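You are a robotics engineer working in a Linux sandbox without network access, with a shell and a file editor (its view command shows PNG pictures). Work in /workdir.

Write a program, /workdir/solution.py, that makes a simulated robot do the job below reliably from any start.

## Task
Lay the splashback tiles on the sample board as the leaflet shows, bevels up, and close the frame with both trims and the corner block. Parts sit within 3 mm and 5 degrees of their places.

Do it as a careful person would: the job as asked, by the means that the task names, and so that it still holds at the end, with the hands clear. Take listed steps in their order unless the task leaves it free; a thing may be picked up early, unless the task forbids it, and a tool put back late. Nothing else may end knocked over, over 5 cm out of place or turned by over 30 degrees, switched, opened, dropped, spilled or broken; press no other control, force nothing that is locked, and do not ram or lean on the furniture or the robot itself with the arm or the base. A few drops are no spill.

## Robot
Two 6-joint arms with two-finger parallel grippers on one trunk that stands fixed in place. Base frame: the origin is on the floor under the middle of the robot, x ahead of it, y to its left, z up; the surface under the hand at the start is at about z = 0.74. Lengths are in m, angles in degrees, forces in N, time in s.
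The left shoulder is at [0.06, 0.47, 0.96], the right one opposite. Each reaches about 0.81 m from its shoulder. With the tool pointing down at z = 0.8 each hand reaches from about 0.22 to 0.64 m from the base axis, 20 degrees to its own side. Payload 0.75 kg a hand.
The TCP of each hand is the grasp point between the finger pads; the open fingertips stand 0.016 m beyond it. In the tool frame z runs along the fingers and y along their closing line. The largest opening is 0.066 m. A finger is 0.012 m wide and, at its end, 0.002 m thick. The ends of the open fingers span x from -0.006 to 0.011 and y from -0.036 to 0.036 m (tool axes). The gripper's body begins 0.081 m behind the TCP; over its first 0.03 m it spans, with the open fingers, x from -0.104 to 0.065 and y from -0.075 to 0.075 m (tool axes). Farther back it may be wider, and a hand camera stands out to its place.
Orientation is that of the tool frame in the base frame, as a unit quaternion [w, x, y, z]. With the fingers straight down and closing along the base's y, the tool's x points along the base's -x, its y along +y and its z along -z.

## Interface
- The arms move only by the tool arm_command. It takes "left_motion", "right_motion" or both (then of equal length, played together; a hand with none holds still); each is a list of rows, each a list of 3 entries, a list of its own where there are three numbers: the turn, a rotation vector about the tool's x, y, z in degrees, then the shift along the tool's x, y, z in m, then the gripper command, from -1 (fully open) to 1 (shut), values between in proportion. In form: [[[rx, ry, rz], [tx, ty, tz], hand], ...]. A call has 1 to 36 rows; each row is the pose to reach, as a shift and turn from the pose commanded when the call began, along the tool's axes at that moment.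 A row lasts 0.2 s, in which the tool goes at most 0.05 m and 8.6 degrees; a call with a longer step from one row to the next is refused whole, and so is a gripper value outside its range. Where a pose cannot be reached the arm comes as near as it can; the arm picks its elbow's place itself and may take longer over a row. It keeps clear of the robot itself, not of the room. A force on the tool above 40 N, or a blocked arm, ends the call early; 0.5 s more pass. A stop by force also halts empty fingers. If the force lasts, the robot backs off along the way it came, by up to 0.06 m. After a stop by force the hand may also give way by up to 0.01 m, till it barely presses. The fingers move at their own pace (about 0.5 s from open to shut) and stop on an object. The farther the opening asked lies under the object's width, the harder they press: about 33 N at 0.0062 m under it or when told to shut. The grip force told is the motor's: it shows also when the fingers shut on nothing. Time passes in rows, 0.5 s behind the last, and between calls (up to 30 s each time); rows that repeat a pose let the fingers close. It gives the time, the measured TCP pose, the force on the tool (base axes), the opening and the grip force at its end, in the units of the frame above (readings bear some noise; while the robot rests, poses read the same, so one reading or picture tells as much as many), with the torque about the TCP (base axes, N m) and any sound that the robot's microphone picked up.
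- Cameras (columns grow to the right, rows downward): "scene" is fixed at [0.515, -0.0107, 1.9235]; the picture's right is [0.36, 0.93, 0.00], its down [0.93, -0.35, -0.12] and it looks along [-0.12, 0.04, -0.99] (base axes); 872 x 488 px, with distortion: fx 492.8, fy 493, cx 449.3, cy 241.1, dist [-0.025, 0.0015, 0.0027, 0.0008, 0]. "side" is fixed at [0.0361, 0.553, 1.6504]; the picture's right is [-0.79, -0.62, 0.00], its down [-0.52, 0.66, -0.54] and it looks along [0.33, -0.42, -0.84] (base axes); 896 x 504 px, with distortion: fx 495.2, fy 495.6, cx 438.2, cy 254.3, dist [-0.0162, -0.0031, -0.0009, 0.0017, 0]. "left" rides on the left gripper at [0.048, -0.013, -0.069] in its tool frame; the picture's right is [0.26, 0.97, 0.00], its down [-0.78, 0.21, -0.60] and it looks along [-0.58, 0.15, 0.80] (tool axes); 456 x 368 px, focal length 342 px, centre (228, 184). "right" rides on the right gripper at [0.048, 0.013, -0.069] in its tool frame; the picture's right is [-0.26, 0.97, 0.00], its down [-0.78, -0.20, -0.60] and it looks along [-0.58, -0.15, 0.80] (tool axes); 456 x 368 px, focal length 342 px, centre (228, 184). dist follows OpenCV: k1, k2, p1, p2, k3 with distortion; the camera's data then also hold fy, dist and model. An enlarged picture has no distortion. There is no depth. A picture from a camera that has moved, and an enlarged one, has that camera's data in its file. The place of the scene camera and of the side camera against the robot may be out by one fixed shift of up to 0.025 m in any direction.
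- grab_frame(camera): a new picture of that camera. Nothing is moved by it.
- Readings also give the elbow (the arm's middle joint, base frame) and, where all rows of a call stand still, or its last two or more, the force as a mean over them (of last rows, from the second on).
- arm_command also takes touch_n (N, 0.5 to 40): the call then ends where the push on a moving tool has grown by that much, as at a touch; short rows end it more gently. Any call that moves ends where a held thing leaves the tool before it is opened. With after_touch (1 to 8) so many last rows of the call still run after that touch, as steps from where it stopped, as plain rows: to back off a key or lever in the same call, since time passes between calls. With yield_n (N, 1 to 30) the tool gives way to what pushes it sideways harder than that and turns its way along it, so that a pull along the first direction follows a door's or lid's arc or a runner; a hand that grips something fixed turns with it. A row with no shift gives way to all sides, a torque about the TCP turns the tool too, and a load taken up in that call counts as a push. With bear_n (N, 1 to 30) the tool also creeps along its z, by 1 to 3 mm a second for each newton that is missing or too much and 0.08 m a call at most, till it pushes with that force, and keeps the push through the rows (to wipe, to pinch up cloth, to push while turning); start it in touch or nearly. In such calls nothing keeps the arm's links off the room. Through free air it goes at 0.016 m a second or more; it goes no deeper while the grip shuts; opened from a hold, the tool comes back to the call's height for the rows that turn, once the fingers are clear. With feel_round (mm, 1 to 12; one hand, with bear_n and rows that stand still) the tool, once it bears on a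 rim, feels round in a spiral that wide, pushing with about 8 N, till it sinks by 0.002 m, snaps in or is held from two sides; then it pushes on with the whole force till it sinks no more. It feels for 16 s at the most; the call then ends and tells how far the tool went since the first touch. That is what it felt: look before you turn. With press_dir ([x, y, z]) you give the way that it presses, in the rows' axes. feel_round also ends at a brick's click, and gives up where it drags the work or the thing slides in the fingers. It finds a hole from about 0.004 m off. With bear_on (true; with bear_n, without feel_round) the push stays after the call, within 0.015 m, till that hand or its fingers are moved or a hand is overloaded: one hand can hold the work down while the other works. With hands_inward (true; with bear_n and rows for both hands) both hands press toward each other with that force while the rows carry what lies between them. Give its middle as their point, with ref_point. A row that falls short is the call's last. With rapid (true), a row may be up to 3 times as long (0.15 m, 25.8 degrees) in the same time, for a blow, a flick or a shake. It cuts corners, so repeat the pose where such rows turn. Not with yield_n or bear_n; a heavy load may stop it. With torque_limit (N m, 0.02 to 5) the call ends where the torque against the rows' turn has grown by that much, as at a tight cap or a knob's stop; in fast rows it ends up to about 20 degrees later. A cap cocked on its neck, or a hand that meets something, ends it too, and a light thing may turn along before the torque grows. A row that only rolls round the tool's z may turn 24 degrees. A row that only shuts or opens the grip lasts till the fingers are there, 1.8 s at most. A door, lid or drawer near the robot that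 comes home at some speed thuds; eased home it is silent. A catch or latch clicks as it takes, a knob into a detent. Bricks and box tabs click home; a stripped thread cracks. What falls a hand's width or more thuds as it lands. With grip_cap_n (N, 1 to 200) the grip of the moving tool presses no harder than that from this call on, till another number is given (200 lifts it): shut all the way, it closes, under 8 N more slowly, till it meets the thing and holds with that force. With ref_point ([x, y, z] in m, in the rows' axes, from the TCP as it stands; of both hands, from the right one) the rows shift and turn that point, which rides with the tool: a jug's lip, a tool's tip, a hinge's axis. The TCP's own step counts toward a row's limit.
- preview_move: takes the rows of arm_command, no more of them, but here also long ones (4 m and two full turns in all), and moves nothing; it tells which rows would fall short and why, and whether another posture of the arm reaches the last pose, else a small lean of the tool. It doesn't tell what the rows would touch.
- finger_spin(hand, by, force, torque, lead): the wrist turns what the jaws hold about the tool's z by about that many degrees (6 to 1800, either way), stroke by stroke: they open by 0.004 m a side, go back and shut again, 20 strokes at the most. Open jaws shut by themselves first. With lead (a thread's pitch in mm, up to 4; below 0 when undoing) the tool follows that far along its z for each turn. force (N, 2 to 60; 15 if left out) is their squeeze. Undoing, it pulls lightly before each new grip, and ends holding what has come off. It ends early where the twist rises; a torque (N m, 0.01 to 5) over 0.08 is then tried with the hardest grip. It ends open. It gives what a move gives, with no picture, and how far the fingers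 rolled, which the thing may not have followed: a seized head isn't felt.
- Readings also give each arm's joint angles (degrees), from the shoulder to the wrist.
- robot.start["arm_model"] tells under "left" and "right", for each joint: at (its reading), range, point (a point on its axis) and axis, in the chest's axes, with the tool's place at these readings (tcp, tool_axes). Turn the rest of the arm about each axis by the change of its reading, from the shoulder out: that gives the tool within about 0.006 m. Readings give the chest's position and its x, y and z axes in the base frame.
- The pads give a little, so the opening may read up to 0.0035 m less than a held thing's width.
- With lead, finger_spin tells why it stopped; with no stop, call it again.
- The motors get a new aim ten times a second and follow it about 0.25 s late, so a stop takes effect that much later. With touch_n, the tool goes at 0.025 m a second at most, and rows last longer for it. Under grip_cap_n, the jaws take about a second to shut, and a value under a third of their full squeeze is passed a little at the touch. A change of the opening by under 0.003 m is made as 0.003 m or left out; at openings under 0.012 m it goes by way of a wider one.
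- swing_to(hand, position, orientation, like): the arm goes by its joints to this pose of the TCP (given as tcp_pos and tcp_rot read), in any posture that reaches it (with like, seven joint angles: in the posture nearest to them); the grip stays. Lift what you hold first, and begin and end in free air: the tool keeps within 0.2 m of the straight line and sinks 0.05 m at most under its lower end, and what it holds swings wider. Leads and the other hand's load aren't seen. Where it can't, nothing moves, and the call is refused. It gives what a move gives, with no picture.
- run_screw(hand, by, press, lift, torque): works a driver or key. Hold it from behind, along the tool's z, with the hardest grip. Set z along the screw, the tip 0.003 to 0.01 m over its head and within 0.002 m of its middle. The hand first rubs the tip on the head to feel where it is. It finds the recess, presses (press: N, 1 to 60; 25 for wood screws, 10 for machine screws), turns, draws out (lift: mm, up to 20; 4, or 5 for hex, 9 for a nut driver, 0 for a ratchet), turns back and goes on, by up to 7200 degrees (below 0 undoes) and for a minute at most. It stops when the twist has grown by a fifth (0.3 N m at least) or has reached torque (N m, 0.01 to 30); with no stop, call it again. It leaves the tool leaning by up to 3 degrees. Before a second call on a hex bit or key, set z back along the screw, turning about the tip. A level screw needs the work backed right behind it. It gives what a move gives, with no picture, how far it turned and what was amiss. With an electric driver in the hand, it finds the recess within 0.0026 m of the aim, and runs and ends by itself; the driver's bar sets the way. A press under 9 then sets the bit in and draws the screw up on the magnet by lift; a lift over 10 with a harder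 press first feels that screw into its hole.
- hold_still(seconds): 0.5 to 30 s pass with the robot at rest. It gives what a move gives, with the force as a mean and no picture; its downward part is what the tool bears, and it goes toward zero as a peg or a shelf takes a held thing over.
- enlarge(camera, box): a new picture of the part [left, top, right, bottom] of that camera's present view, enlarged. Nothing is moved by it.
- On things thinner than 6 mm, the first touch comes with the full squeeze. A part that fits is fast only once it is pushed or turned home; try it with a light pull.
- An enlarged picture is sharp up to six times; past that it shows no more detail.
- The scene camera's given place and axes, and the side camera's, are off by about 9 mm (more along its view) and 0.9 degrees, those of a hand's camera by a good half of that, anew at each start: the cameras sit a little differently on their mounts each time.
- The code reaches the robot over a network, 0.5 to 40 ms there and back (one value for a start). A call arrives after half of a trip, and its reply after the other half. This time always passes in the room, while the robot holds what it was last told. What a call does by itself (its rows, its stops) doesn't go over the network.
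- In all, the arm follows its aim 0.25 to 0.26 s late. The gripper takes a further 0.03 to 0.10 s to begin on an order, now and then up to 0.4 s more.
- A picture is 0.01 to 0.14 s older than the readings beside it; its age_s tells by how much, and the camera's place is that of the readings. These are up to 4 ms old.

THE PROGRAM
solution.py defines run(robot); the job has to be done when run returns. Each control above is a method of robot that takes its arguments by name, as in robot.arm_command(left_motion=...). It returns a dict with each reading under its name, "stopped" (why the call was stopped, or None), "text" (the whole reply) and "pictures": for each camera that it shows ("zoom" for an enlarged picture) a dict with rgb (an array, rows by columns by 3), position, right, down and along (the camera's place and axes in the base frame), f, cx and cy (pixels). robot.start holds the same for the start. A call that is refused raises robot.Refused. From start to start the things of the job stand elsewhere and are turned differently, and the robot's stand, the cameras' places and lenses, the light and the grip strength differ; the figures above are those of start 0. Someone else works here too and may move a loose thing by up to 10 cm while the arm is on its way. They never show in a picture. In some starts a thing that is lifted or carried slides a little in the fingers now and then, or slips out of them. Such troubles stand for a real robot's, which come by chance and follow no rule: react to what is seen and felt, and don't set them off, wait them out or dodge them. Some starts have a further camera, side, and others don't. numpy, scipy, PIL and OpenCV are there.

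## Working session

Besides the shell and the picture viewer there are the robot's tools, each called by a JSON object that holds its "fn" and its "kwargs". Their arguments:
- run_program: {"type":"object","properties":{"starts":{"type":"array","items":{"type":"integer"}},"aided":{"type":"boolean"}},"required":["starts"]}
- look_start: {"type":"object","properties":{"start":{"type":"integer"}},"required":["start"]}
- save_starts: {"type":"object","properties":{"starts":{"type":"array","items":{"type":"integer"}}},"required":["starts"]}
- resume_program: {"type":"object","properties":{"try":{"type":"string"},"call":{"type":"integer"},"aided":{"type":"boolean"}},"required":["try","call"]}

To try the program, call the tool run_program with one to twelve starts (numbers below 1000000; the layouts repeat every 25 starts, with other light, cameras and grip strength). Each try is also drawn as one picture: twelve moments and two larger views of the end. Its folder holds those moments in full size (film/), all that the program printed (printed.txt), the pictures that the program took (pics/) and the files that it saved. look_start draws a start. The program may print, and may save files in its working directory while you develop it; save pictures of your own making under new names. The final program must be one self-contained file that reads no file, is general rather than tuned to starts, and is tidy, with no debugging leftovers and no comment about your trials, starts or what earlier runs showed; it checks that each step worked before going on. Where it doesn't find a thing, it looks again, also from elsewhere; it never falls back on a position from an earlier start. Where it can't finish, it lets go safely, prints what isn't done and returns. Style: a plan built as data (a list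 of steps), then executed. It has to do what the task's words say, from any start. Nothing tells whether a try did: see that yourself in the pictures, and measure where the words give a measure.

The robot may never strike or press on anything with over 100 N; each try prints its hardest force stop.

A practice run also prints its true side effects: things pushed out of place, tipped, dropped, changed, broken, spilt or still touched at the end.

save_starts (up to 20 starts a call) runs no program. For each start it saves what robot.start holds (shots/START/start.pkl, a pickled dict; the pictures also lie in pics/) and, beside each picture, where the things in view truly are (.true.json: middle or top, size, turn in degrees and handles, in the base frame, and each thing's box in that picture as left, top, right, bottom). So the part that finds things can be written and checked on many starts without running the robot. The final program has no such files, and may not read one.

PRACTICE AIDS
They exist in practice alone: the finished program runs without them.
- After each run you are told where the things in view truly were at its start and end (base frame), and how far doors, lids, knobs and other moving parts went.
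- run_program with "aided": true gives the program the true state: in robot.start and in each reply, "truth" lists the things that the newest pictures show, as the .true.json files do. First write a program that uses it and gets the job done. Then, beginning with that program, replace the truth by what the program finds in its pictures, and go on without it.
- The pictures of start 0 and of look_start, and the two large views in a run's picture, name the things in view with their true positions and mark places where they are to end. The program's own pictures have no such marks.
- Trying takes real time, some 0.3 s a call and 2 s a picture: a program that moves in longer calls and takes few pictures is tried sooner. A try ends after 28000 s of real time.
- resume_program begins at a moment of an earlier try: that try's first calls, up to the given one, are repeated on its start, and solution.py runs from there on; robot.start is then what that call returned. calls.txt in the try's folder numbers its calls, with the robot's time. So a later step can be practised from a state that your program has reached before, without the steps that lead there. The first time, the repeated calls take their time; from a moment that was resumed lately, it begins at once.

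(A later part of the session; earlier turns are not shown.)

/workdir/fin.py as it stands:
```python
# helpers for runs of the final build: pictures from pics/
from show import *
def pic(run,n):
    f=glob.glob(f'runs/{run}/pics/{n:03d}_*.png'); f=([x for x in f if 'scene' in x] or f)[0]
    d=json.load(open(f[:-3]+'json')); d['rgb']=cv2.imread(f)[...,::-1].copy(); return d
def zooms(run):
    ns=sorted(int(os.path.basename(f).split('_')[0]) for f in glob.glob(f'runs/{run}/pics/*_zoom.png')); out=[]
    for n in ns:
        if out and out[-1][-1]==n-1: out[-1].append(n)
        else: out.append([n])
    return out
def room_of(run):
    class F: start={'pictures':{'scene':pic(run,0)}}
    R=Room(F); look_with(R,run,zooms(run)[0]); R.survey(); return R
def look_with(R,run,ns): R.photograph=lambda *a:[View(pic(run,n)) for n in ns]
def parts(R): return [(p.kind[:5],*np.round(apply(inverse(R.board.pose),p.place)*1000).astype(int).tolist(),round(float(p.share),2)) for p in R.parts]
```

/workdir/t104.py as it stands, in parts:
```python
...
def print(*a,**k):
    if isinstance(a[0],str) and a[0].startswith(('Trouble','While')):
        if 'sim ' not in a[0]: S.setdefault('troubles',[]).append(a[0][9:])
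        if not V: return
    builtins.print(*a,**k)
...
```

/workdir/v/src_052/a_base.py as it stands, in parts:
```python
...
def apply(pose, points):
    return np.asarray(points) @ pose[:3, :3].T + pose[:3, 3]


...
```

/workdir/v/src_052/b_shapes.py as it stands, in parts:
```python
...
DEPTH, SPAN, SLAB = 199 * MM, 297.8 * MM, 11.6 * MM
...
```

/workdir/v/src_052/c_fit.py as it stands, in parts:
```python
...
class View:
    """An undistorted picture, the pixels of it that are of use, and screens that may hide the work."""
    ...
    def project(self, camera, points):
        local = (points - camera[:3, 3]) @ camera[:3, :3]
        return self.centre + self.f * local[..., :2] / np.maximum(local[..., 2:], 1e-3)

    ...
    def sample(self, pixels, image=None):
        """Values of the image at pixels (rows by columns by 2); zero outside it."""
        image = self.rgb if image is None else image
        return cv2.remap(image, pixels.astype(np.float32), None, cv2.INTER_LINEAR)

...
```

{"fn": "run_program", "kwargs": {"starts": [239,240,241,242,243,244,245,246,247,248,249,250]}}

```text
start 239: the program ran to its end; ended at 1270 s after 793 calls; force stops 0; side effects: none; picture: runs/053_start239/film.png
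truly, at the start (base frame, m): black tile middle [0.327, 0.58, 0.745], turned 147.0 degrees; black tile middle [0.38, 0.302, 0.745], turned -93.0 degrees; black tile middle [0.477, -0.479, 0.745], turned 35.0 degrees; grey half tile middle [0.618, -0.151, 0.745], turned 28.0 degrees; grey tile middle [0.286, 0.346, 0.745], turned -105.0 degrees; grey tile middle [0.538, 0.473, 0.745], turned 111.0 degrees; grey half tile middle [0.356, -0.308, 0.745], turned -165.0 degrees; black tile middle [0.552, 0.324, 0.745], turned -96.0 degrees; green tile middle [0.337, -0.446, 0.745], turned 0.0 degrees; black tile middle [0.468, 0.327, 0.745], turned 71.0 degrees; grey half tile middle [0.337, -0.17, 0.745], turned 118.0 degrees; grey tile middle [0.379, 0.423, 0.745], turned -92.0 degrees; grey tile middle [0.675, 0.321, 0.745], turned -74.0 degrees; grey half tile middle [0.636, -0.301, 0.745], turned -108.0 degrees; short oak trim middle [0.493, -0.24, 0.747], turned 90.0 degrees; long oak trim middle [0.273, 0.054, 0.747], turned -93.0 degrees
truly, at the end (base frame, m): black tile middle [0.441, -0.048, 0.757], turned -89.0 degrees; black tile middle [0.442, 0.15, 0.757], turned -90.0 degrees; black tile middle [0.54, -0.047, 0.757], turned -90.0 degrees; grey half tile middle [0.391, -0.073, 0.757], turned -1.0 degrees; grey tile middle [0.391, 0.1, 0.757], turned -90.0 degrees; grey tile middle [0.491, 0.101, 0.757], turned 90.0 degrees; grey half tile middle [0.393, 0.174, 0.757], turned -90.0 degrees; black tile middle [0.54, 0.15, 0.757], turned -90.0 degrees; green tile middle [0.442, 0.05, 0.757], turned -90.0 degrees; black tile middle [0.54, 0.051, 0.757], turned -90.0 degrees; grey half tile middle [0.491, 0.175, 0.757], turned 90.0 degrees; grey tile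 middle [0.491, 0.002, 0.757], turned 90.0 degrees; grey tile middle [0.392, 0.001, 0.757], turned -90.0 degrees; grey half tile middle [0.491, -0.073, 0.757], turned -90.0 degrees; short oak trim middle [0.465, -0.107, 0.759], turned 0.0 degrees; long oak trim middle [0.357, 0.051, 0.759], turned -90.0 degrees
Trouble: the left arm was stopped: stopped in row 5 (left hand): the held thing left the tool; the commanded pose is now the measured one.
All tiles are laid and the frame is closed.

start 240: the program ran to its end; ended at 1476 s after 901 calls; force stops 0; side effects: none; picture: runs/053_start240/film.png
truly, at the start (base frame, m): black tile middle [0.535, 0.461, 0.745], turned -169.0 degrees; black tile middle [0.349, 0.391, 0.745], turned 45.0 degrees; black tile middle [0.486, -0.52, 0.745], turned -112.0 degrees; grey half tile middle [0.36, -0.456, 0.745], turned 177.0 degrees; grey tile middle [0.358, 0.176, 0.745], turned -22.0 degrees; grey tile middle [0.566, 0.341, 0.745], turned -146.0 degrees; grey half tile middle [0.526, -0.293, 0.745], turned 40.0 degrees; black tile middle [0.608, 0.19, 0.745], turned 166.0 degrees; green tile middle [0.361, -0.304, 0.745], turned -88.0 degrees; black tile middle [0.687, 0.31, 0.745], turned -94.0 degrees; grey half tile middle [0.66, -0.37, 0.745], turned -91.0 degrees; grey tile middle [0.461, 0.303, 0.745], turned -81.0 degrees; grey tile middle [0.479, 0.178, 0.745], turned -53.0 degrees; grey half tile middle [0.463, -0.408, 0.745], turned -128.0 degrees; short oak trim middle [0.591, -0.389, 0.747], turned -92.0 degrees; long oak trim middle [0.316, -0.056, 0.747], turned -87.0 degrees
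truly, at the end (base frame, m): black tile middle [0.492, 0.05, 0.757], turned 90.0 degrees; black tile middle [0.59, 0.05, 0.757], turned 90.0 degrees; black tile middle [0.59, -0.049, 0.757], turned -90.0 degrees; grey half tile middle [0.442, 0.075, 0.757], turned 0.0 degrees; grey tile middle [0.442, -0.099, 0.757], turned 90.0 degrees; grey tile middle [0.541, 0.0, 0.757], turned 90.0 degrees; grey half tile middle [0.541, 0.074, 0.757], turned -180.0 degrees; black tile middle [0.59, -0.148, 0.757], turned 90.0 degrees; green tile middle [0.491, -0.049, 0.757], turned -90.0 degrees; black tile middle [0.492, -0.148, 0.757], turned -90.0 degrees; grey half tile middle [0.442, -0.173, 0.757], turned -90.0 degrees; grey tile middle [0.541, -0.099, 0.757], turned 90.0 degrees; grey tile middle [0.442, 0.0, 0.757], turned -90.0 degrees; grey half tile middle [0.541, -0.173, 0.757], turned -90.0 degrees; short oak trim middle [0.515, -0.207, 0.759], turned 180.0 degrees; long oak trim middle [0.408, -0.049, 0.759], turned -90.0 degrees
All tiles are laid and the frame is closed.

start 241: the program ran to its end; ended at 1401 s after 909 calls; force stops 0; side effects: none; picture: runs/053_start241/film.png
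truly, at the start (base frame, m): black tile middle [0.437, 0.366, 0.745], turned 87.0 degrees; black tile middle [0.446, 0.114, 0.745], turned -87.0 degrees; black tile middle [0.341, -0.51, 0.745], turned 3.0 degrees; grey half tile middle [0.525, -0.409, 0.745], turned 22.0 degrees; grey tile middle [0.355, 0.157, 0.745], turned -116.0 degrees; grey tile middle [0.521, 0.248, 0.745], turned -84.0 degrees; grey half tile middle [0.366, -0.409, 0.745], turned -111.0 degrees; black tile middle [0.667, 0.142, 0.745], turned -142.0 degrees; green tile middle [0.379, -0.657, 0.745], turned 39.0 degrees; black tile middle [0.713, 0.275, 0.745], turned -130.0 degrees; grey half tile middle [0.613, -0.623, 0.745], turned -115.0 degrees; grey tile middle [0.442, 0.251, 0.745], turned -90.0 degrees; grey tile middle [0.558, 0.106, 0.745], turned -101.0 degrees; grey half tile middle [0.444, -0.483, 0.745], turned -12.0 degrees; short oak trim middle [0.648, -0.505, 0.747], turned 18.0 degrees; long oak trim middle [0.332, -0.085, 0.747], turned -84.0 degrees
truly, at the end (base frame, m): black tile middle [0.59, -0.249, 0.757], turned 90.0 degrees; black tile middle [0.59, -0.149, 0.757], turned -90.0 degrees; black tile middle [0.59, -0.05, 0.757], turned -90.0 degrees; grey half tile middle [0.54, -0.026, 0.757], turned 90.0 degrees; grey tile middle [0.541, -0.1, 0.757], turned -90.0 degrees; grey tile middle [0.541, -0.199, 0.757], turned -90.0 degrees; grey half tile middle [0.441, -0.274, 0.757], turned -90.0 degrees; black tile middle [0.492, -0.249, 0.757], turned -90.0 degrees; green tile middle [0.491, -0.149, 0.757], turned 90.0 degrees; black tile middle [0.491, -0.05, 0.757], turned 90.0 degrees; grey half tile middle [0.441, -0.026, 0.757], turned -90.0 degrees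; grey tile middle [0.442, -0.2, 0.757], turned -90.0 degrees; grey tile middle [0.442, -0.1, 0.757], turned -90.0 degrees; grey half tile middle [0.541, -0.273, 0.757], turned 90.0 degrees; short oak trim middle [0.515, -0.307, 0.759], turned 0.0 degrees; long oak trim middle [0.408, -0.15, 0.759], turned -90.0 degrees
All tiles are laid and the frame is closed.

start 242: the program ran to its end; ended at 1475 s after 933 calls; force stops 0; side effects: none; picture: runs/053_start242/film.png
truly, at the start (base frame, m): black tile middle [0.296, 0.334, 0.745], turned -78.0 degrees; black tile middle [0.39, 0.215, 0.745], turned -89.0 degrees; black tile middle [0.307, -0.291, 0.745], turned -87.0 degrees; grey half tile middle [0.463, -0.298, 0.745], turned -56.0 degrees; grey tile middle [0.289, 0.216, 0.745], turned -21.0 degrees; grey tile middle [0.477, 0.473, 0.745], turned -114.0 degrees; grey half tile middle [0.397, -0.416, 0.745], turned -124.0 degrees; black tile middle [0.651, 0.222, 0.745], turned -173.0 degrees; green tile middle [0.486, -0.584, 0.745], turned -17.0 degrees; black tile middle [0.627, 0.353, 0.745], turned 34.0 degrees; grey half tile middle [0.303, -0.433, 0.745], turned 34.0 degrees; grey tile middle [0.494, 0.345, 0.745], turned 64.0 degrees; grey tile middle [0.514, 0.218, 0.745], turned 18.0 degrees; grey half tile middle [0.552, -0.251, 0.745], turned -68.0 degrees; short oak trim middle [0.636, -0.386, 0.747], turned 26.0 degrees; long oak trim middle [0.303, -0.076, 0.747], turned -82.0 degrees
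truly, at the end (base frame, m): black tile middle [0.442, 0.05, 0.757], turned -90.0 degrees; black tile middle [0.54, -0.148, 0.757], turned -90.0 degrees; black tile middle [0.54, -0.049, 0.757], turned 90.0 degrees; grey half tile middle [0.491, -0.174, 0.757], turned 0.0 degrees; grey tile middle [0.392, -0.099, 0.757], turned 90.0 degrees; grey tile middle [0.392, 0.0, 0.757], turned 91.0 degrees; grey half tile middle [0.393, 0.074, 0.757], turned 90.0 degrees; black tile middle [0.442, -0.149, 0.757], turned 90.0 degrees; green tile middle [0.442, -0.049, 0.757], turned 90.0 degrees; black tile middle [0.54, 0.05, 0.757], turned -90.0 degrees; grey half tile middle [0.393, -0.173, 0.757], turned 0.0 degrees; grey tile middle [0.491, -0.099, 0.757], turned 90.0 degrees; grey tile middle [0.491, 0.0, 0.757], turned -90.0 degrees; grey half tile middle [0.491, 0.074, 0.757], turned -90.0 degrees; short oak trim middle [0.465, -0.207, 0.759], turned 0.0 degrees; long oak trim middle [0.358, -0.05, 0.759], turned -90.0 degrees
Trouble: the half tile has gone from under the hand.
Trouble: the short trim does not lie well in the fingers.
All tiles are laid and the frame is closed.

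start 243: the program ran to its end; ended at 1172 s after 783 calls; force stops 0; side effects: none; picture: runs/053_start243/film.png
truly, at the start (base frame, m): black tile middle [0.543, 0.245, 0.745], turned -88.0 degrees; black tile middle [0.371, 0.263, 0.745], turned -88.0 degrees; black tile middle [0.322, -0.352, 0.745], turned -142.0 degrees; grey half tile middle [0.414, -0.236, 0.745], turned -98.0 degrees; grey tile middle [0.301, 0.292, 0.745], turned -86.0 degrees; grey tile middle [0.473, 0.412, 0.745], turned -79.0 degrees; grey half tile middle [0.703, -0.391, 0.745], turned 165.0 degrees; black tile middle [0.688, 0.279, 0.745], turned -168.0 degrees; green tile middle [0.371, -0.537, 0.745], turned 176.0 degrees; black tile middle [0.614, 0.432, 0.745], turned 114.0 degrees; grey half tile middle [0.54, -0.455, 0.745], turned 155.0 degrees; grey tile middle [0.373, 0.419, 0.745], turned -130.0 degrees; grey tile middle [0.452, 0.235, 0.745], turned -76.0 degrees; grey half tile middle [0.423, -0.317, 0.745], turned -18.0 degrees; short oak trim middle [0.624, -0.294, 0.747], turned -167.0 degrees; long oak trim middle [0.309, -0.085, 0.747], turned -84.0 degrees
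truly, at the end (base frame, m): black tile middle [0.442, 0.1, 0.757], turned -90.0 degrees; black tile middle [0.442, -0.099, 0.757], turned 90.0 degrees; black tile middle [0.54, -0.099, 0.757], turned 90.0 degrees; grey half tile middle [0.491, -0.124, 0.757], turned -91.0 degrees; grey tile middle [0.393, -0.05, 0.757], turned 90.0 degrees; grey tile middle [0.491, -0.049, 0.757], turned -90.0 degrees; grey half tile middle [0.391, -0.123, 0.757], turned 180.0 degrees; black tile middle [0.54, 0.001, 0.757], turned 90.0 degrees; green tile middle [0.442, 0.001, 0.757], turned 90.0 degrees; black tile middle [0.54, 0.1, 0.757], turned 90.0 degrees; grey half tile middle [0.491, 0.124, 0.757], turned -180.0 degrees; grey tile middle [0.392, 0.05, 0.757], turned 91.0 degrees; grey tile middle [0.491, 0.05, 0.757], turned -90.0 degrees; grey half tile middle [0.392, 0.124, 0.757], turned 90.0 degrees; short oak trim middle [0.465, -0.157, 0.759], turned 180.0 degrees; long oak trim middle [0.358, 0.0, 0.759], turned -90.0 degrees
Trouble: the right arm was stopped: stopped in row 5 (right hand): the held thing left the tool; the commanded pose is now the measured one.
All tiles are laid and the frame is closed.

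start 244: the program ran to its end; ended at 1493 s after 902 calls; force stops 0; side effects: none; picture: runs/053_start244/film.png
truly, at the start (base frame, m): black tile middle [0.359, 0.338, 0.745], turned 111.0 degrees; black tile middle [0.442, 0.215, 0.745], turned -79.0 degrees; black tile middle [0.335, -0.275, 0.745], turned -97.0 degrees; grey half tile middle [0.634, -0.317, 0.745], turned 106.0 degrees; grey tile middle [0.329, 0.208, 0.745], turned -85.0 degrees; grey tile middle [0.527, 0.363, 0.745], turned -103.0 degrees; grey half tile middle [0.644, -0.42, 0.745], turned -79.0 degrees; black tile middle [0.63, 0.197, 0.745], turned -86.0 degrees; green tile middle [0.429, -0.526, 0.745], turned -15.0 degrees; black tile middle [0.733, 0.372, 0.745], turned -96.0 degrees; grey half tile middle [0.359, -0.398, 0.745], turned -13.0 degrees; grey tile middle [0.472, 0.5, 0.745], turned 158.0 degrees; grey tile middle [0.538, 0.214, 0.745], turned -97.0 degrees; grey half tile middle [0.494, -0.343, 0.745], turned 136.0 degrees; short oak trim middle [0.532, -0.526, 0.747], turned -105.0 degrees; long oak trim middle [0.313, -0.027, 0.747], turned -91.0 degrees
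truly, at the end (base frame, m): black tile middle [0.59, 0.05, 0.757], turned -90.0 degrees; black tile middle [0.59, -0.147, 0.757], turned -90.0 degrees; black tile middle [0.59, -0.049, 0.757], turned 90.0 degrees; grey half tile middle [0.442, -0.173, 0.757], turned 91.0 degrees; grey tile middle [0.442, -0.1, 0.757], turned 91.0 degrees; grey tile middle [0.541, -0.099, 0.757], turned -90.0 degrees; grey half tile middle [0.541, -0.173, 0.757], turned -90.0 degrees; black tile middle [0.492, 0.049, 0.757], turned -90.0 degrees; green tile middle [0.492, -0.049, 0.757], turned 90.0 degrees; black tile middle [0.491, -0.148, 0.757], turned -89.0 degrees; grey half tile middle [0.442, 0.074, 0.757], turned 179.0 degrees; grey tile middle [0.442, 0.0, 0.757], turned 90.0 degrees; grey tile middle [0.541, 0.001, 0.757], turned -90.0 degrees; grey half tile middle [0.541, 0.075, 0.757], turned 90.0 degrees; short oak trim middle [0.515, -0.207, 0.759], turned -180.0 degrees; long oak trim middle [0.407, -0.05, 0.759], turned -90.0 degrees
All tiles are laid and the frame is closed.

start 245: the program ran to its end; ended at 1291 s after 852 calls; force stops 0; side effects: none; picture: runs/053_start245/film.png
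truly, at the start (base frame, m): black tile middle [0.287, 0.579, 0.745], turned -48.0 degrees; black tile middle [0.383, 0.446, 0.745], turned -103.0 degrees; black tile middle [0.296, -0.031, 0.745], turned -35.0 degrees; grey half tile middle [0.475, -0.354, 0.745], turned 20.0 degrees; grey tile middle [0.272, 0.454, 0.745], turned -86.0 degrees; grey tile middle [0.446, 0.615, 0.745], turned 22.0 degrees; grey half tile middle [0.405, -0.059, 0.745], turned -83.0 degrees; black tile middle [0.564, 0.511, 0.745], turned -87.0 degrees; green tile middle [0.304, -0.232, 0.745], turned 101.0 degrees; black tile middle [0.699, 0.657, 0.745], turned -161.0 degrees; grey half tile middle [0.383, -0.177, 0.745], turned -105.0 degrees; grey tile middle [0.658, 0.5, 0.745], turned 101.0 degrees; grey tile middle [0.485, 0.449, 0.745], turned -96.0 degrees; grey half tile middle [0.493, -0.035, 0.745], turned 69.0 degrees; short oak trim middle [0.578, -0.171, 0.747], turned -84.0 degrees; long oak trim middle [0.265, 0.235, 0.747], turned -90.0 degrees
truly, at the end (base frame, m): black tile middle [0.442, 0.3, 0.757], turned -90.0 degrees; black tile middle [0.54, 0.102, 0.757], turned 90.0 degrees; black tile middle [0.54, 0.3, 0.757], turned -90.0 degrees; grey half tile middle [0.392, 0.324, 0.757], turned 90.0 degrees; grey tile middle [0.392, 0.251, 0.757], turned -90.0 degrees; grey tile middle [0.491, 0.25, 0.757], turned -90.0 degrees; grey half tile middle [0.491, 0.324, 0.757], turned -90.0 degrees; black tile middle [0.54, 0.2, 0.757], turned -90.0 degrees; green tile middle [0.442, 0.201, 0.757], turned -90.0 degrees; black tile middle [0.442, 0.103, 0.757], turned 90.0 degrees; grey half tile middle [0.392, 0.077, 0.757], turned 91.0 degrees; grey tile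 middle [0.391, 0.15, 0.757], turned 91.0 degrees; grey tile middle [0.491, 0.152, 0.757], turned -90.0 degrees; grey half tile middle [0.491, 0.077, 0.757], turned 90.0 degrees; short oak trim middle [0.465, 0.043, 0.759], turned 180.0 degrees; long oak trim middle [0.357, 0.2, 0.759], turned -90.0 degrees
All tiles are laid and the frame is closed.

start 246: the program ran to its end; ended at 1926 s after 1103 calls; force stops 0; side effects: none; picture: runs/053_start246/film.png
truly, at the start (base frame, m): black tile middle [0.385, 0.407, 0.745], turned 91.0 degrees; black tile middle [0.479, 0.238, 0.745], turned -94.0 degrees; black tile middle [0.396, -0.294, 0.745], turned 137.0 degrees; grey half tile middle [0.497, -0.231, 0.745], turned -71.0 degrees; grey tile middle [0.383, 0.254, 0.745], turned 87.0 degrees; grey tile middle [0.726, 0.513, 0.745], turned -177.0 degrees; grey half tile middle [0.524, -0.355, 0.745], turned 147.0 degrees; black tile middle [0.724, 0.236, 0.745], turned -111.0 degrees; green tile middle [0.4, -0.465, 0.745], turned 130.0 degrees; black tile middle [0.597, 0.45, 0.745], turned -119.0 degrees; grey half tile middle [0.555, -0.441, 0.745], turned 25.0 degrees; grey tile middle [0.477, 0.431, 0.745], turned -47.0 degrees; grey tile middle [0.607, 0.28, 0.745], turned -87.0 degrees; grey half tile middle [0.612, -0.255, 0.745], turned 136.0 degrees; short oak trim middle [0.772, -0.357, 0.747], turned 9.0 degrees; long oak trim middle [0.378, -0.02, 0.747], turned -89.0 degrees
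truly, at the end (base frame, m): black tile middle [0.542, 0.1, 0.757], turned 90.0 degrees; black tile middle [0.64, -0.099, 0.757], turned -90.0 degrees; black tile middle [0.64, 0.001, 0.757], turned -90.0 degrees; grey half tile middle [0.591, -0.123, 0.757], turned 180.0 degrees; grey tile middle [0.591, -0.049, 0.757], turned -90.0 degrees; grey tile middle [0.493, -0.05, 0.757], turned 90.0 degrees; grey half tile middle [0.492, -0.123, 0.757], turned 90.0 degrees; black tile middle [0.542, -0.098, 0.757], turned 90.0 degrees; green tile middle [0.542, 0.0, 0.757], turned 90.0 degrees; black tile middle [0.64, 0.1, 0.757], turned 90.0 degrees; grey half tile middle [0.591, 0.125, 0.757], turned 90.0 degrees; grey tile middle [0.492, 0.05, 0.757], turned -90.0 degrees; grey tile middle [0.591, 0.051, 0.757], turned -90.0 degrees; grey half tile middle [0.491, 0.125, 0.757], turned -180.0 degrees; short oak trim middle [0.565, -0.157, 0.759], turned 0.0 degrees; long oak trim middle [0.457, 0.0, 0.759], turned -90.0 degrees
Trouble: the right arm was stopped: stopped in row 10 (right hand): the held thing left the tool; the commanded pose is now the measured one.
All tiles are laid and the frame is closed.

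start 247: the program ran to its end; ended at 1435 s after 851 calls; force stops 0; side effects: none; picture: runs/053_start247/film.png
truly, at the start (base frame, m): black tile middle [0.364, 0.38, 0.745], turned -56.0 degrees; black tile middle [0.446, 0.201, 0.745], turned -90.0 degrees; black tile middle [0.403, -0.33, 0.745], turned -60.0 degrees; grey half tile middle [0.627, -0.252, 0.745], turned -171.0 degrees; grey tile middle [0.336, 0.174, 0.745], turned -105.0 degrees; grey tile middle [0.487, 0.305, 0.745], turned -164.0 degrees; grey half tile middle [0.688, -0.369, 0.745], turned -58.0 degrees; black tile middle [0.726, 0.242, 0.745], turned -19.0 degrees; green tile middle [0.445, -0.568, 0.745], turned -158.0 degrees; black tile middle [0.647, 0.45, 0.745], turned -91.0 degrees; grey half tile middle [0.403, -0.469, 0.745], turned -17.0 degrees; grey tile middle [0.491, 0.484, 0.745], turned -32.0 degrees; grey tile middle [0.598, 0.191, 0.745], turned 65.0 degrees; grey half tile middle [0.537, -0.316, 0.745], turned 29.0 degrees; short oak trim middle [0.609, -0.462, 0.747], turned -176.0 degrees; long oak trim middle [0.313, -0.067, 0.747], turned -89.0 degrees
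truly, at the end (base frame, m): black tile middle [0.59, 0.05, 0.757], turned 90.0 degrees; black tile middle [0.59, -0.147, 0.757], turned -90.0 degrees; black tile middle [0.59, -0.049, 0.757], turned -90.0 degrees; grey half tile middle [0.442, -0.174, 0.757], turned 180.0 degrees; grey tile middle [0.541, -0.099, 0.757], turned -90.0 degrees; grey tile middle [0.442, 0.0, 0.757], turned 90.0 degrees; grey half tile middle [0.442, 0.074, 0.757], turned -90.0 degrees; black tile middle [0.492, -0.149, 0.757], turned -90.0 degrees; green tile middle [0.492, -0.049, 0.757], turned -90.0 degrees; black tile middle [0.492, 0.05, 0.757], turned -90.0 degrees; grey half tile middle [0.541, -0.173, 0.757], turned 90.0 degrees; grey tile middle [0.541, 0.001, 0.757], turned 90.0 degrees; grey tile middle [0.443, -0.1, 0.757], turned 90.0 degrees; grey half tile middle [0.541, 0.074, 0.757], turned 180.0 degrees; short oak trim middle [0.515, -0.207, 0.759], turned -180.0 degrees; long oak trim middle [0.407, -0.05, 0.759], turned -90.0 degrees
Trouble: the right arm was stopped: stopped in row 26 (right hand): the held thing left the tool; the commanded pose is now the measured one.
All tiles are laid and the frame is closed.

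start 248: the program ran to its end; ended at 1339 s after 878 calls; force stops 0; side effects: none; picture: runs/053_start248/film.png
truly, at the start (base frame, m): black tile middle [0.283, 0.395, 0.745], turned -96.0 degrees; black tile middle [0.389, 0.208, 0.745], turned -69.0 degrees; black tile middle [0.305, -0.286, 0.745], turned -86.0 degrees; grey half tile middle [0.454, -0.269, 0.745], turned 125.0 degrees; grey tile middle [0.282, 0.18, 0.745], turned 48.0 degrees; grey tile middle [0.474, 0.347, 0.745], turned -77.0 degrees; grey half tile middle [0.68, -0.346, 0.745], turned -143.0 degrees; black tile middle [0.662, 0.233, 0.745], turned -151.0 degrees; green tile middle [0.309, -0.427, 0.745], turned -171.0 degrees; black tile middle [0.668, 0.357, 0.745], turned -59.0 degrees; grey half tile middle [0.526, -0.411, 0.745], turned 85.0 degrees; grey tile middle [0.369, 0.376, 0.745], turned -74.0 degrees; grey tile middle [0.514, 0.222, 0.745], turned 93.0 degrees; grey half tile middle [0.431, -0.354, 0.745], turned -4.0 degrees; short oak trim middle [0.542, -0.513, 0.747], turned 10.0 degrees; long oak trim middle [0.299, -0.057, 0.747], turned -94.0 degrees
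truly, at the end (base frame, m): black tile middle [0.441, 0.05, 0.757], turned -90.0 degrees; black tile middle [0.54, -0.149, 0.757], turned -90.0 degrees; black tile middle [0.54, -0.049, 0.757], turned 90.0 degrees; grey half tile middle [0.491, -0.173, 0.757], turned -179.0 degrees; grey tile middle [0.491, -0.099, 0.757], turned 90.0 degrees; grey tile middle [0.391, 0.001, 0.757], turned -89.0 degrees; grey half tile middle [0.391, 0.074, 0.757], turned -179.0 degrees; black tile middle [0.441, -0.148, 0.757], turned 91.0 degrees; green tile middle [0.442, -0.05, 0.757], turned -89.0 degrees; black tile middle [0.54, 0.049, 0.757], turned -90.0 degrees; grey half tile middle [0.49, 0.074, 0.757], turned -90.0 degrees; grey tile middle [0.391, -0.1, 0.757], turned 91.0 degrees; grey tile middle [0.491, 0.0, 0.757], turned 90.0 degrees; grey half tile middle [0.392, -0.173, 0.757], turned 1.0 degrees; short oak trim middle [0.465, -0.207, 0.759], turned 0.0 degrees; long oak trim middle [0.357, -0.05, 0.759], turned -90.0 degrees
Trouble: the half tile has gone from under the hand.
All tiles are laid and the frame is closed.

start 249: the program ran to its end; ended at 1295 s after 838 calls; force stops 0; side effects: none; picture: runs/053_start249/film.png
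truly, at the start (base frame, m): black tile middle [0.318, 0.474, 0.745], turned 96.0 degrees; black tile middle [0.401, 0.203, 0.745], turned -89.0 degrees; black tile middle [0.31, -0.211, 0.745], turned 98.0 degrees; grey half tile middle [0.405, -0.28, 0.745], turned -158.0 degrees; grey tile middle [0.294, 0.262, 0.745], turned 26.0 degrees; grey tile middle [0.482, 0.37, 0.745], turned -79.0 degrees; grey half tile middle [0.646, -0.395, 0.745], turned -149.0 degrees; black tile middle [0.724, 0.327, 0.745], turned -74.0 degrees; green tile middle [0.336, -0.506, 0.745], turned 109.0 degrees; black tile middle [0.613, 0.32, 0.745], turned -71.0 degrees; grey half tile middle [0.518, -0.3, 0.745], turned 132.0 degrees; grey tile middle [0.398, 0.413, 0.745], turned 82.0 degrees; grey tile middle [0.484, 0.227, 0.745], turned -70.0 degrees; grey half tile middle [0.459, -0.395, 0.745], turned 117.0 degrees; short oak trim middle [0.569, -0.479, 0.747], turned 166.0 degrees; long oak trim middle [0.285, 0.013, 0.747], turned 80.0 degrees
truly, at the end (base frame, m): black tile middle [0.441, 0.049, 0.757], turned 91.0 degrees; black tile middle [0.54, -0.149, 0.757], turned -90.0 degrees; black tile middle [0.54, -0.049, 0.757], turned -90.0 degrees; grey half tile middle [0.392, -0.173, 0.757], turned -180.0 degrees; grey tile middle [0.392, -0.099, 0.757], turned 90.0 degrees; grey tile middle [0.491, -0.099, 0.757], turned 90.0 degrees; grey half tile middle [0.392, 0.074, 0.757], turned -179.0 degrees; black tile middle [0.441, -0.149, 0.757], turned -90.0 degrees; green tile middle [0.441, -0.049, 0.757], turned -90.0 degrees; black tile middle [0.54, 0.049, 0.757], turned -90.0 degrees; grey half tile middle [0.49, 0.075, 0.757], turned -90.0 degrees;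 grey tile middle [0.392, 0.0, 0.757], turned -90.0 degrees; grey tile middle [0.491, 0.0, 0.757], turned -90.0 degrees; grey half tile middle [0.491, -0.173, 0.757], turned -179.0 degrees; short oak trim middle [0.466, -0.206, 0.759], turned 180.0 degrees; long oak trim middle [0.358, -0.05, 0.759], turned 90.0 degrees
All tiles are laid and the frame is closed.

start 250: the program ran to its end; ended at 1413 s after 878 calls; force stops 0; side effects: none; picture: runs/053_start250/film.png
truly, at the start (base frame, m): black tile middle [0.401, 0.487, 0.745], turned 167.0 degrees; black tile middle [0.432, 0.247, 0.745], turned 84.0 degrees; black tile middle [0.524, -0.291, 0.745], turned -160.0 degrees; grey half tile middle [0.411, -0.275, 0.745], turned -2.0 degrees; grey tile middle [0.325, 0.184, 0.745], turned -112.0 degrees; grey tile middle [0.535, 0.343, 0.745], turned -84.0 degrees; grey half tile middle [0.418, -0.362, 0.745], turned -116.0 degrees; black tile middle [0.649, 0.209, 0.745], turned 28.0 degrees; green tile middle [0.415, -0.502, 0.745], turned -83.0 degrees; black tile middle [0.635, 0.335, 0.745], turned 125.0 degrees; grey half tile middle [0.336, -0.31, 0.745], turned -144.0 degrees; grey tile middle [0.428, 0.36, 0.745], turned 3.0 degrees; grey tile middle [0.541, 0.201, 0.745], turned -99.0 degrees; grey half tile middle [0.677, -0.339, 0.745], turned -143.0 degrees; short oak trim middle [0.61, -0.38, 0.747], turned -90.0 degrees; long oak trim middle [0.308, -0.065, 0.747], turned -89.0 degrees
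truly, at the end (base frame, m): black tile middle [0.492, 0.05, 0.757], turned -90.0 degrees; black tile middle [0.59, -0.148, 0.757], turned 90.0 degrees; black tile middle [0.59, -0.049, 0.757], turned 90.0 degrees; grey half tile middle [0.541, 0.074, 0.757], turned 180.0 degrees; grey tile middle [0.541, -0.099, 0.757], turned -90.0 degrees; grey tile middle [0.443, 0.0, 0.757], turned -90.0 degrees; grey half tile middle [0.541, -0.173, 0.757], turned 0.0 degrees; black tile middle [0.491, -0.149, 0.757], turned -90.0 degrees; green tile middle [0.492, -0.049, 0.757], turned 90.0 degrees; black tile middle [0.59, 0.05, 0.757], turned 90.0 degrees; grey half tile middle [0.441, 0.074, 0.757], turned 0.0 degrees; grey tile middle [0.443, -0.1, 0.757], turned 90.0 degrees; grey tile middle [0.541, 0.0, 0.757], turned -90.0 degrees; grey half tile middle [0.442, -0.174, 0.757], turned 180.0 degrees; short oak trim middle [0.515, -0.207, 0.759], turned 180.0 degrees; long oak trim middle [0.407, -0.05, 0.759], turned -90.0 degrees
All tiles are laid and the frame is closed.
```

```bash
cd /workdir
cat > t106.py <<'E'
import numpy as np
T={239:((.465,.05),"b441,-48 b442,150 b540,-47 h391,-73 g391,100 g491,101 h393,174 b540,150 n442,50 b540,51 h491,175 g491,2 g392,1 h491,-73 s465,-107 l357,51"),
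240:((.515,-.05),"b492,50 b590,50 b590,-49 h442,75 g442,-99 g541,0 h541,74 b590,-148 n491,-49 b492,-148 h442,-173 g541,-99 g442,0 h541,-173 s515,-207 l408,-49"),
241:((.515,-.15),"b590,-249 b590,-149 b590,-50 h540,-26 g541,-100 g541,-199 h441,-274 b492,-249 n491,-149 b491,-50 h441,-26 g442,-200 g442,-100 h541,-273 s515,-307 l408,-150"),
242:((.465,-.05),"b442,50 b540,-148 b540,-49 h491,-174 g392,-99 g392,0 h393,74 b442,-149 n442,-49 b540,50 h393,-173 g491,-99 g491,0 h491,74 s465,-207 l358,-50"),
243:((.465,0),"b442,100 b442,-99 b540,-99 h491,-124 g393,-50 g491,-49 h391,-123 b540,1 n442,1 b540,100 h491,124 g392,50 g491,50 h392,124 s465,-157 l358,0"),
244:((.515,-.05),"b590,50 b590,-147 b590,-49 h442,-173 g442,-100 g541,-99 h541,-173 b492,49 n492,-49 b491,-148 h442,74 g442,0 g541,1 h541,75 s515,-207 l407,-50"),
245:((.465,.2),"b442,300 b540,102 b540,300 h392,324 g392,251 g491,250 h491,324 b540,200 n442,201 b442,103 h392,77 g391,150 g491,152 h491,77 s465,43 l357,200"),
246:((.565,0),"b542,100 b640,-99 b640,1 h591,-123 g591,-49 g493,-50 h492,-123 b542,-98 n542,0 b640,100 h591,125 g492,50 g591,51 h491,125 s565,-157 l457,0"),
247:((.515,-.05),"b590,50 b590,-147 b590,-49 h442,-174 g541,-99 g442,0 h442,74 b492,-149 n492,-49 b492,50 h541,-173 g541,1 g443,-100 h541,74 s515,-207 l407,-50"),
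248:((.465,-.05),"b441,50 b540,-149 b540,-49 h491,-173 g491,-99 g391,1 h391,74 b441,-148 n442,-50 b540,49 h490,74 g391,-100 g491,0 h392,-173 s465,-207 l357,-50"),
249:((.465,-.05),"b441,49 b540,-149 b540,-49 h392,-173 g392,-99 g491,-99 h392,74 b441,-149 n441,-49 b540,49 h490,75 g392,0 g491,0 h491,-173 s466,-206 l358,-50"),
250:((.515,-.05),"b492,50 b590,-148 b590,-49 h541,74 g541,-99 g443,0 h541,-173 b491,-149 n492,-49 b590,50 h441,74 g443,-100 g541,0 h442,-174 s515,-207 l407,-50")}
def slots(c):
    X,Y=np.array(c)*1000; out=[]
    for r,row in enumerate(("bbb","hggh","bnb","hggh"),1):
        left=148.5
        for k in row:
            L=49.5 if k=='h' else 99
            out.append((k,X+(2.5-r)*49.5,Y+left-L/2)); left-=L
    return out+[('l',X-107.5,Y),('s',X,Y-157)]
for s,(c,txt) in T.items():
    P=[(w[0],*map(float,w[1:].split(','))) for w in txt.split()]
    d=[min(np.hypot(x-px,y-py) for kk,px,py in P if kk==k) for k,x,y in slots(c)]
    print(s,len(P),'max %.1f'%max(d),np.round(d,1))
E
python3 t106.py; ls runs/053_start245 runs/053_start245/film | head -40
```

```text
239 16 max 2.3 [1.2 1.2 2.1 1.8 2.  2.  1.5 2.  1.8 1.2 2.3 0.6 1.3 0.8 1.1 0. ]
240 16 max 2.0 [1.2 1.2 1.2 1.3 1.3 1.3 1.5 2.  1.2 2.  1.8 1.3 1.3 1.5 1.1 0. ]
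241 16 max 1.8 [1.2 1.2 0.8 0.4 1.3 1.3 1.5 1.2 1.2 1.8 0.4 1.3 1.3 0.4 0.5 0. ]
242 16 max 2.4 [1.2 1.2 1.2 1.3 1.3 1.3 1.3 2.  2.  1.8 2.3 1.3 1.3 2.4 0.5 0. ]
243 16 max 2.3 [1.2 1.2 0.8 1.3 1.3 1.3 1.3 2.  2.  1.8 1.3 1.3 2.3 0.8 0.5 0. ]
244 16 max 2.1 [1.2 1.2 2.1 1.8 2.  1.3 1.5 1.8 2.  1.2 1.3 1.3 1.3 1.5 0.5 0. ]
245 16 max 2.7 [1.2 0.8 1.2 1.3 1.3 2.  1.5 2.  2.  2.7 1.3 2.  0.6 1.5 0.5 0. ]
246 16 max 2.3 [1.2 1.2 0.8 1.8 2.  1.3 1.5 2.  1.8 2.  1.3 1.3 2.3 1.5 0.5 0. ]
247 16 max 2.3 [1.2 1.2 2.1 1.3 2.  1.3 1.5 2.  2.  1.8 1.3 1.3 2.3 1.3 0.5 0. ]
248 16 max 1.8 [0.8 1.2 0.8 0.4 1.3 1.3 1.5 1.2 1.8 1.2 0.4 1.5 0.6 1.5 0.5 0. ]
249 16 max 1.5 [0.8 1.2 0.8 1.3 1.3 1.3 1.5 0.8 1.2 0.8 1.3 1.3 1.3 1.5 0.5 1.4]
250 16 max 2.3 [1.2 1.2 1.2 1.3 1.3 1.3 1.5 2.  2.  0.8 0.4 2.3 2.3 1.3 0.5 0. ]
runs/053_start245:
calls.txt
film
film.png
pics
printed.txt
solution.py

runs/053_start245/film:
00_0s.png
01_53s.png
02_99s.png
03_150s.png
04_220s.png
05_312s.png
06_430s.png
07_591s.png
08_816s.png
09_960s.png
10_1121s.png
11_1291s.png
```

View /workdir/runs/053_start245/film.png

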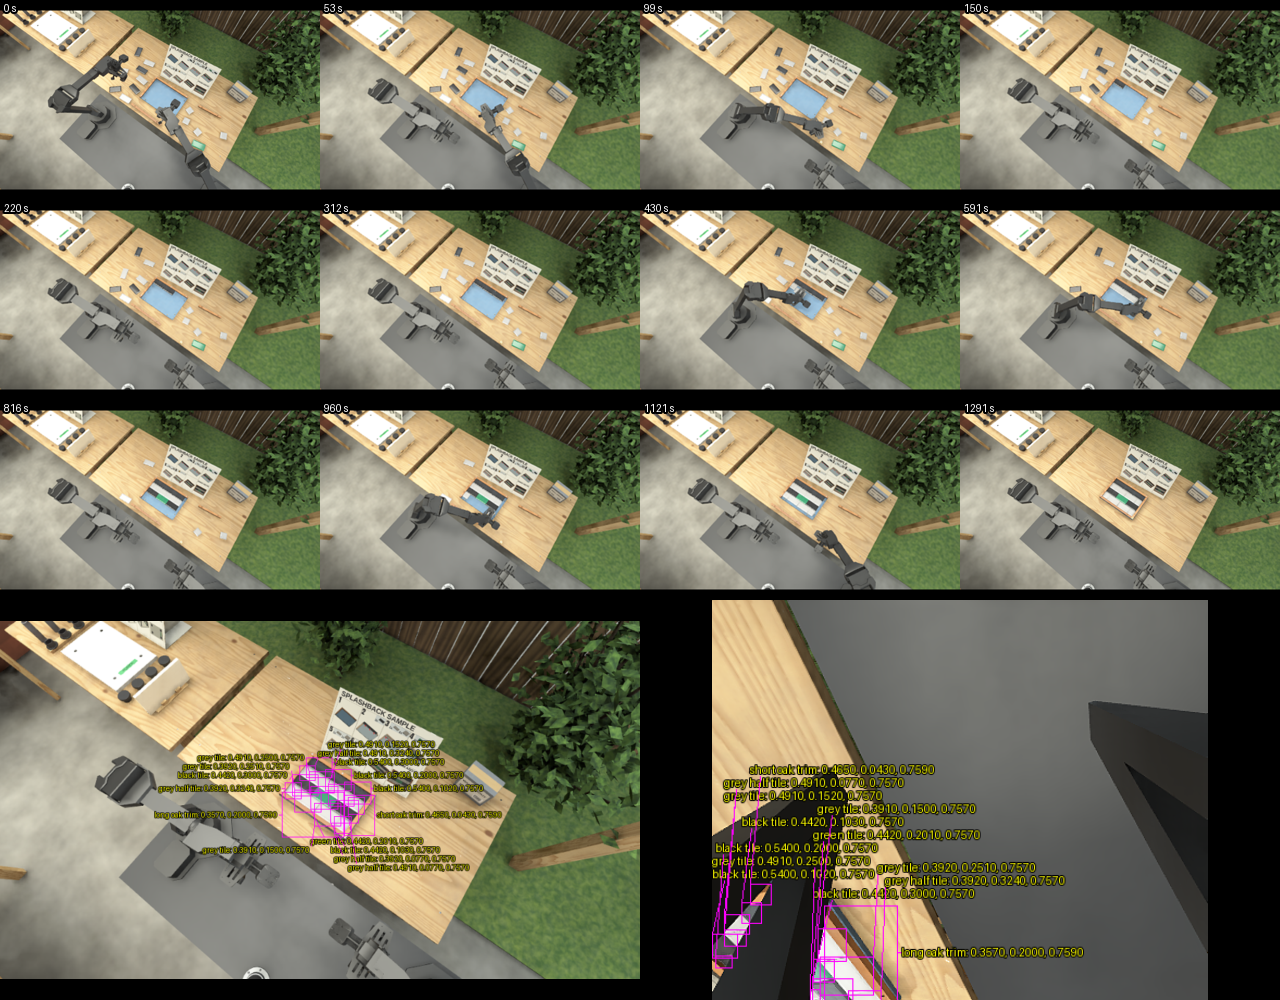

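```bash
cd /workdir && cat > t107.py <<'E'
import sys
from fin import *
run=sys.argv[1]; starts=sys.argv[2:]
tiles=[]
for s in starts:
    r=f'{run}_start{s}'; R=room_of(r)
    last=zooms(r)[-1]; views=[View(pic(r,n)) for n in last]
    xs,ys=np.arange(0.03,-0.235,-0.0008),np.arange(0.03,-0.335,-0.0008)
    g=np.dstack(np.meshgrid(xs,ys,indexing='ij')+(np.full((len(xs),len(ys)),SLAB+0.011),)) if isinstance(np.meshgrid(xs,ys),tuple) else np.dstack(np.meshgrid(xs,ys,indexing='ij')+[np.full((len(xs),len(ys)),SLAB+0.011)])
    w=apply(R.board.pose,g); img=np.zeros(g.shape,np.float32)
    for v in views:
        p=v.project(R.camera,w); c=v.sample(p,v.clear.astype(np.float32))>0.999; img[c]=v.sample(p)[c]
    img=np.ascontiguousarray(np.clip(img,0,255).astype(np.uint8)[...,::-1]); cv2.putText(img,s,(4,16),0,0.6,(0,0,255),2); tiles.append(img)
while len(tiles)%3: tiles.append(tiles[0]*0)
cv2.imwrite('v/a.jpg',np.vstack([np.hstack(tiles[i:i+3]) for i in range(0,len(tiles),3)]))
E
python3 t107.py 053 239 240 241 242 243 244 245 246 247 248 249 250
```

```text
(no output)
```

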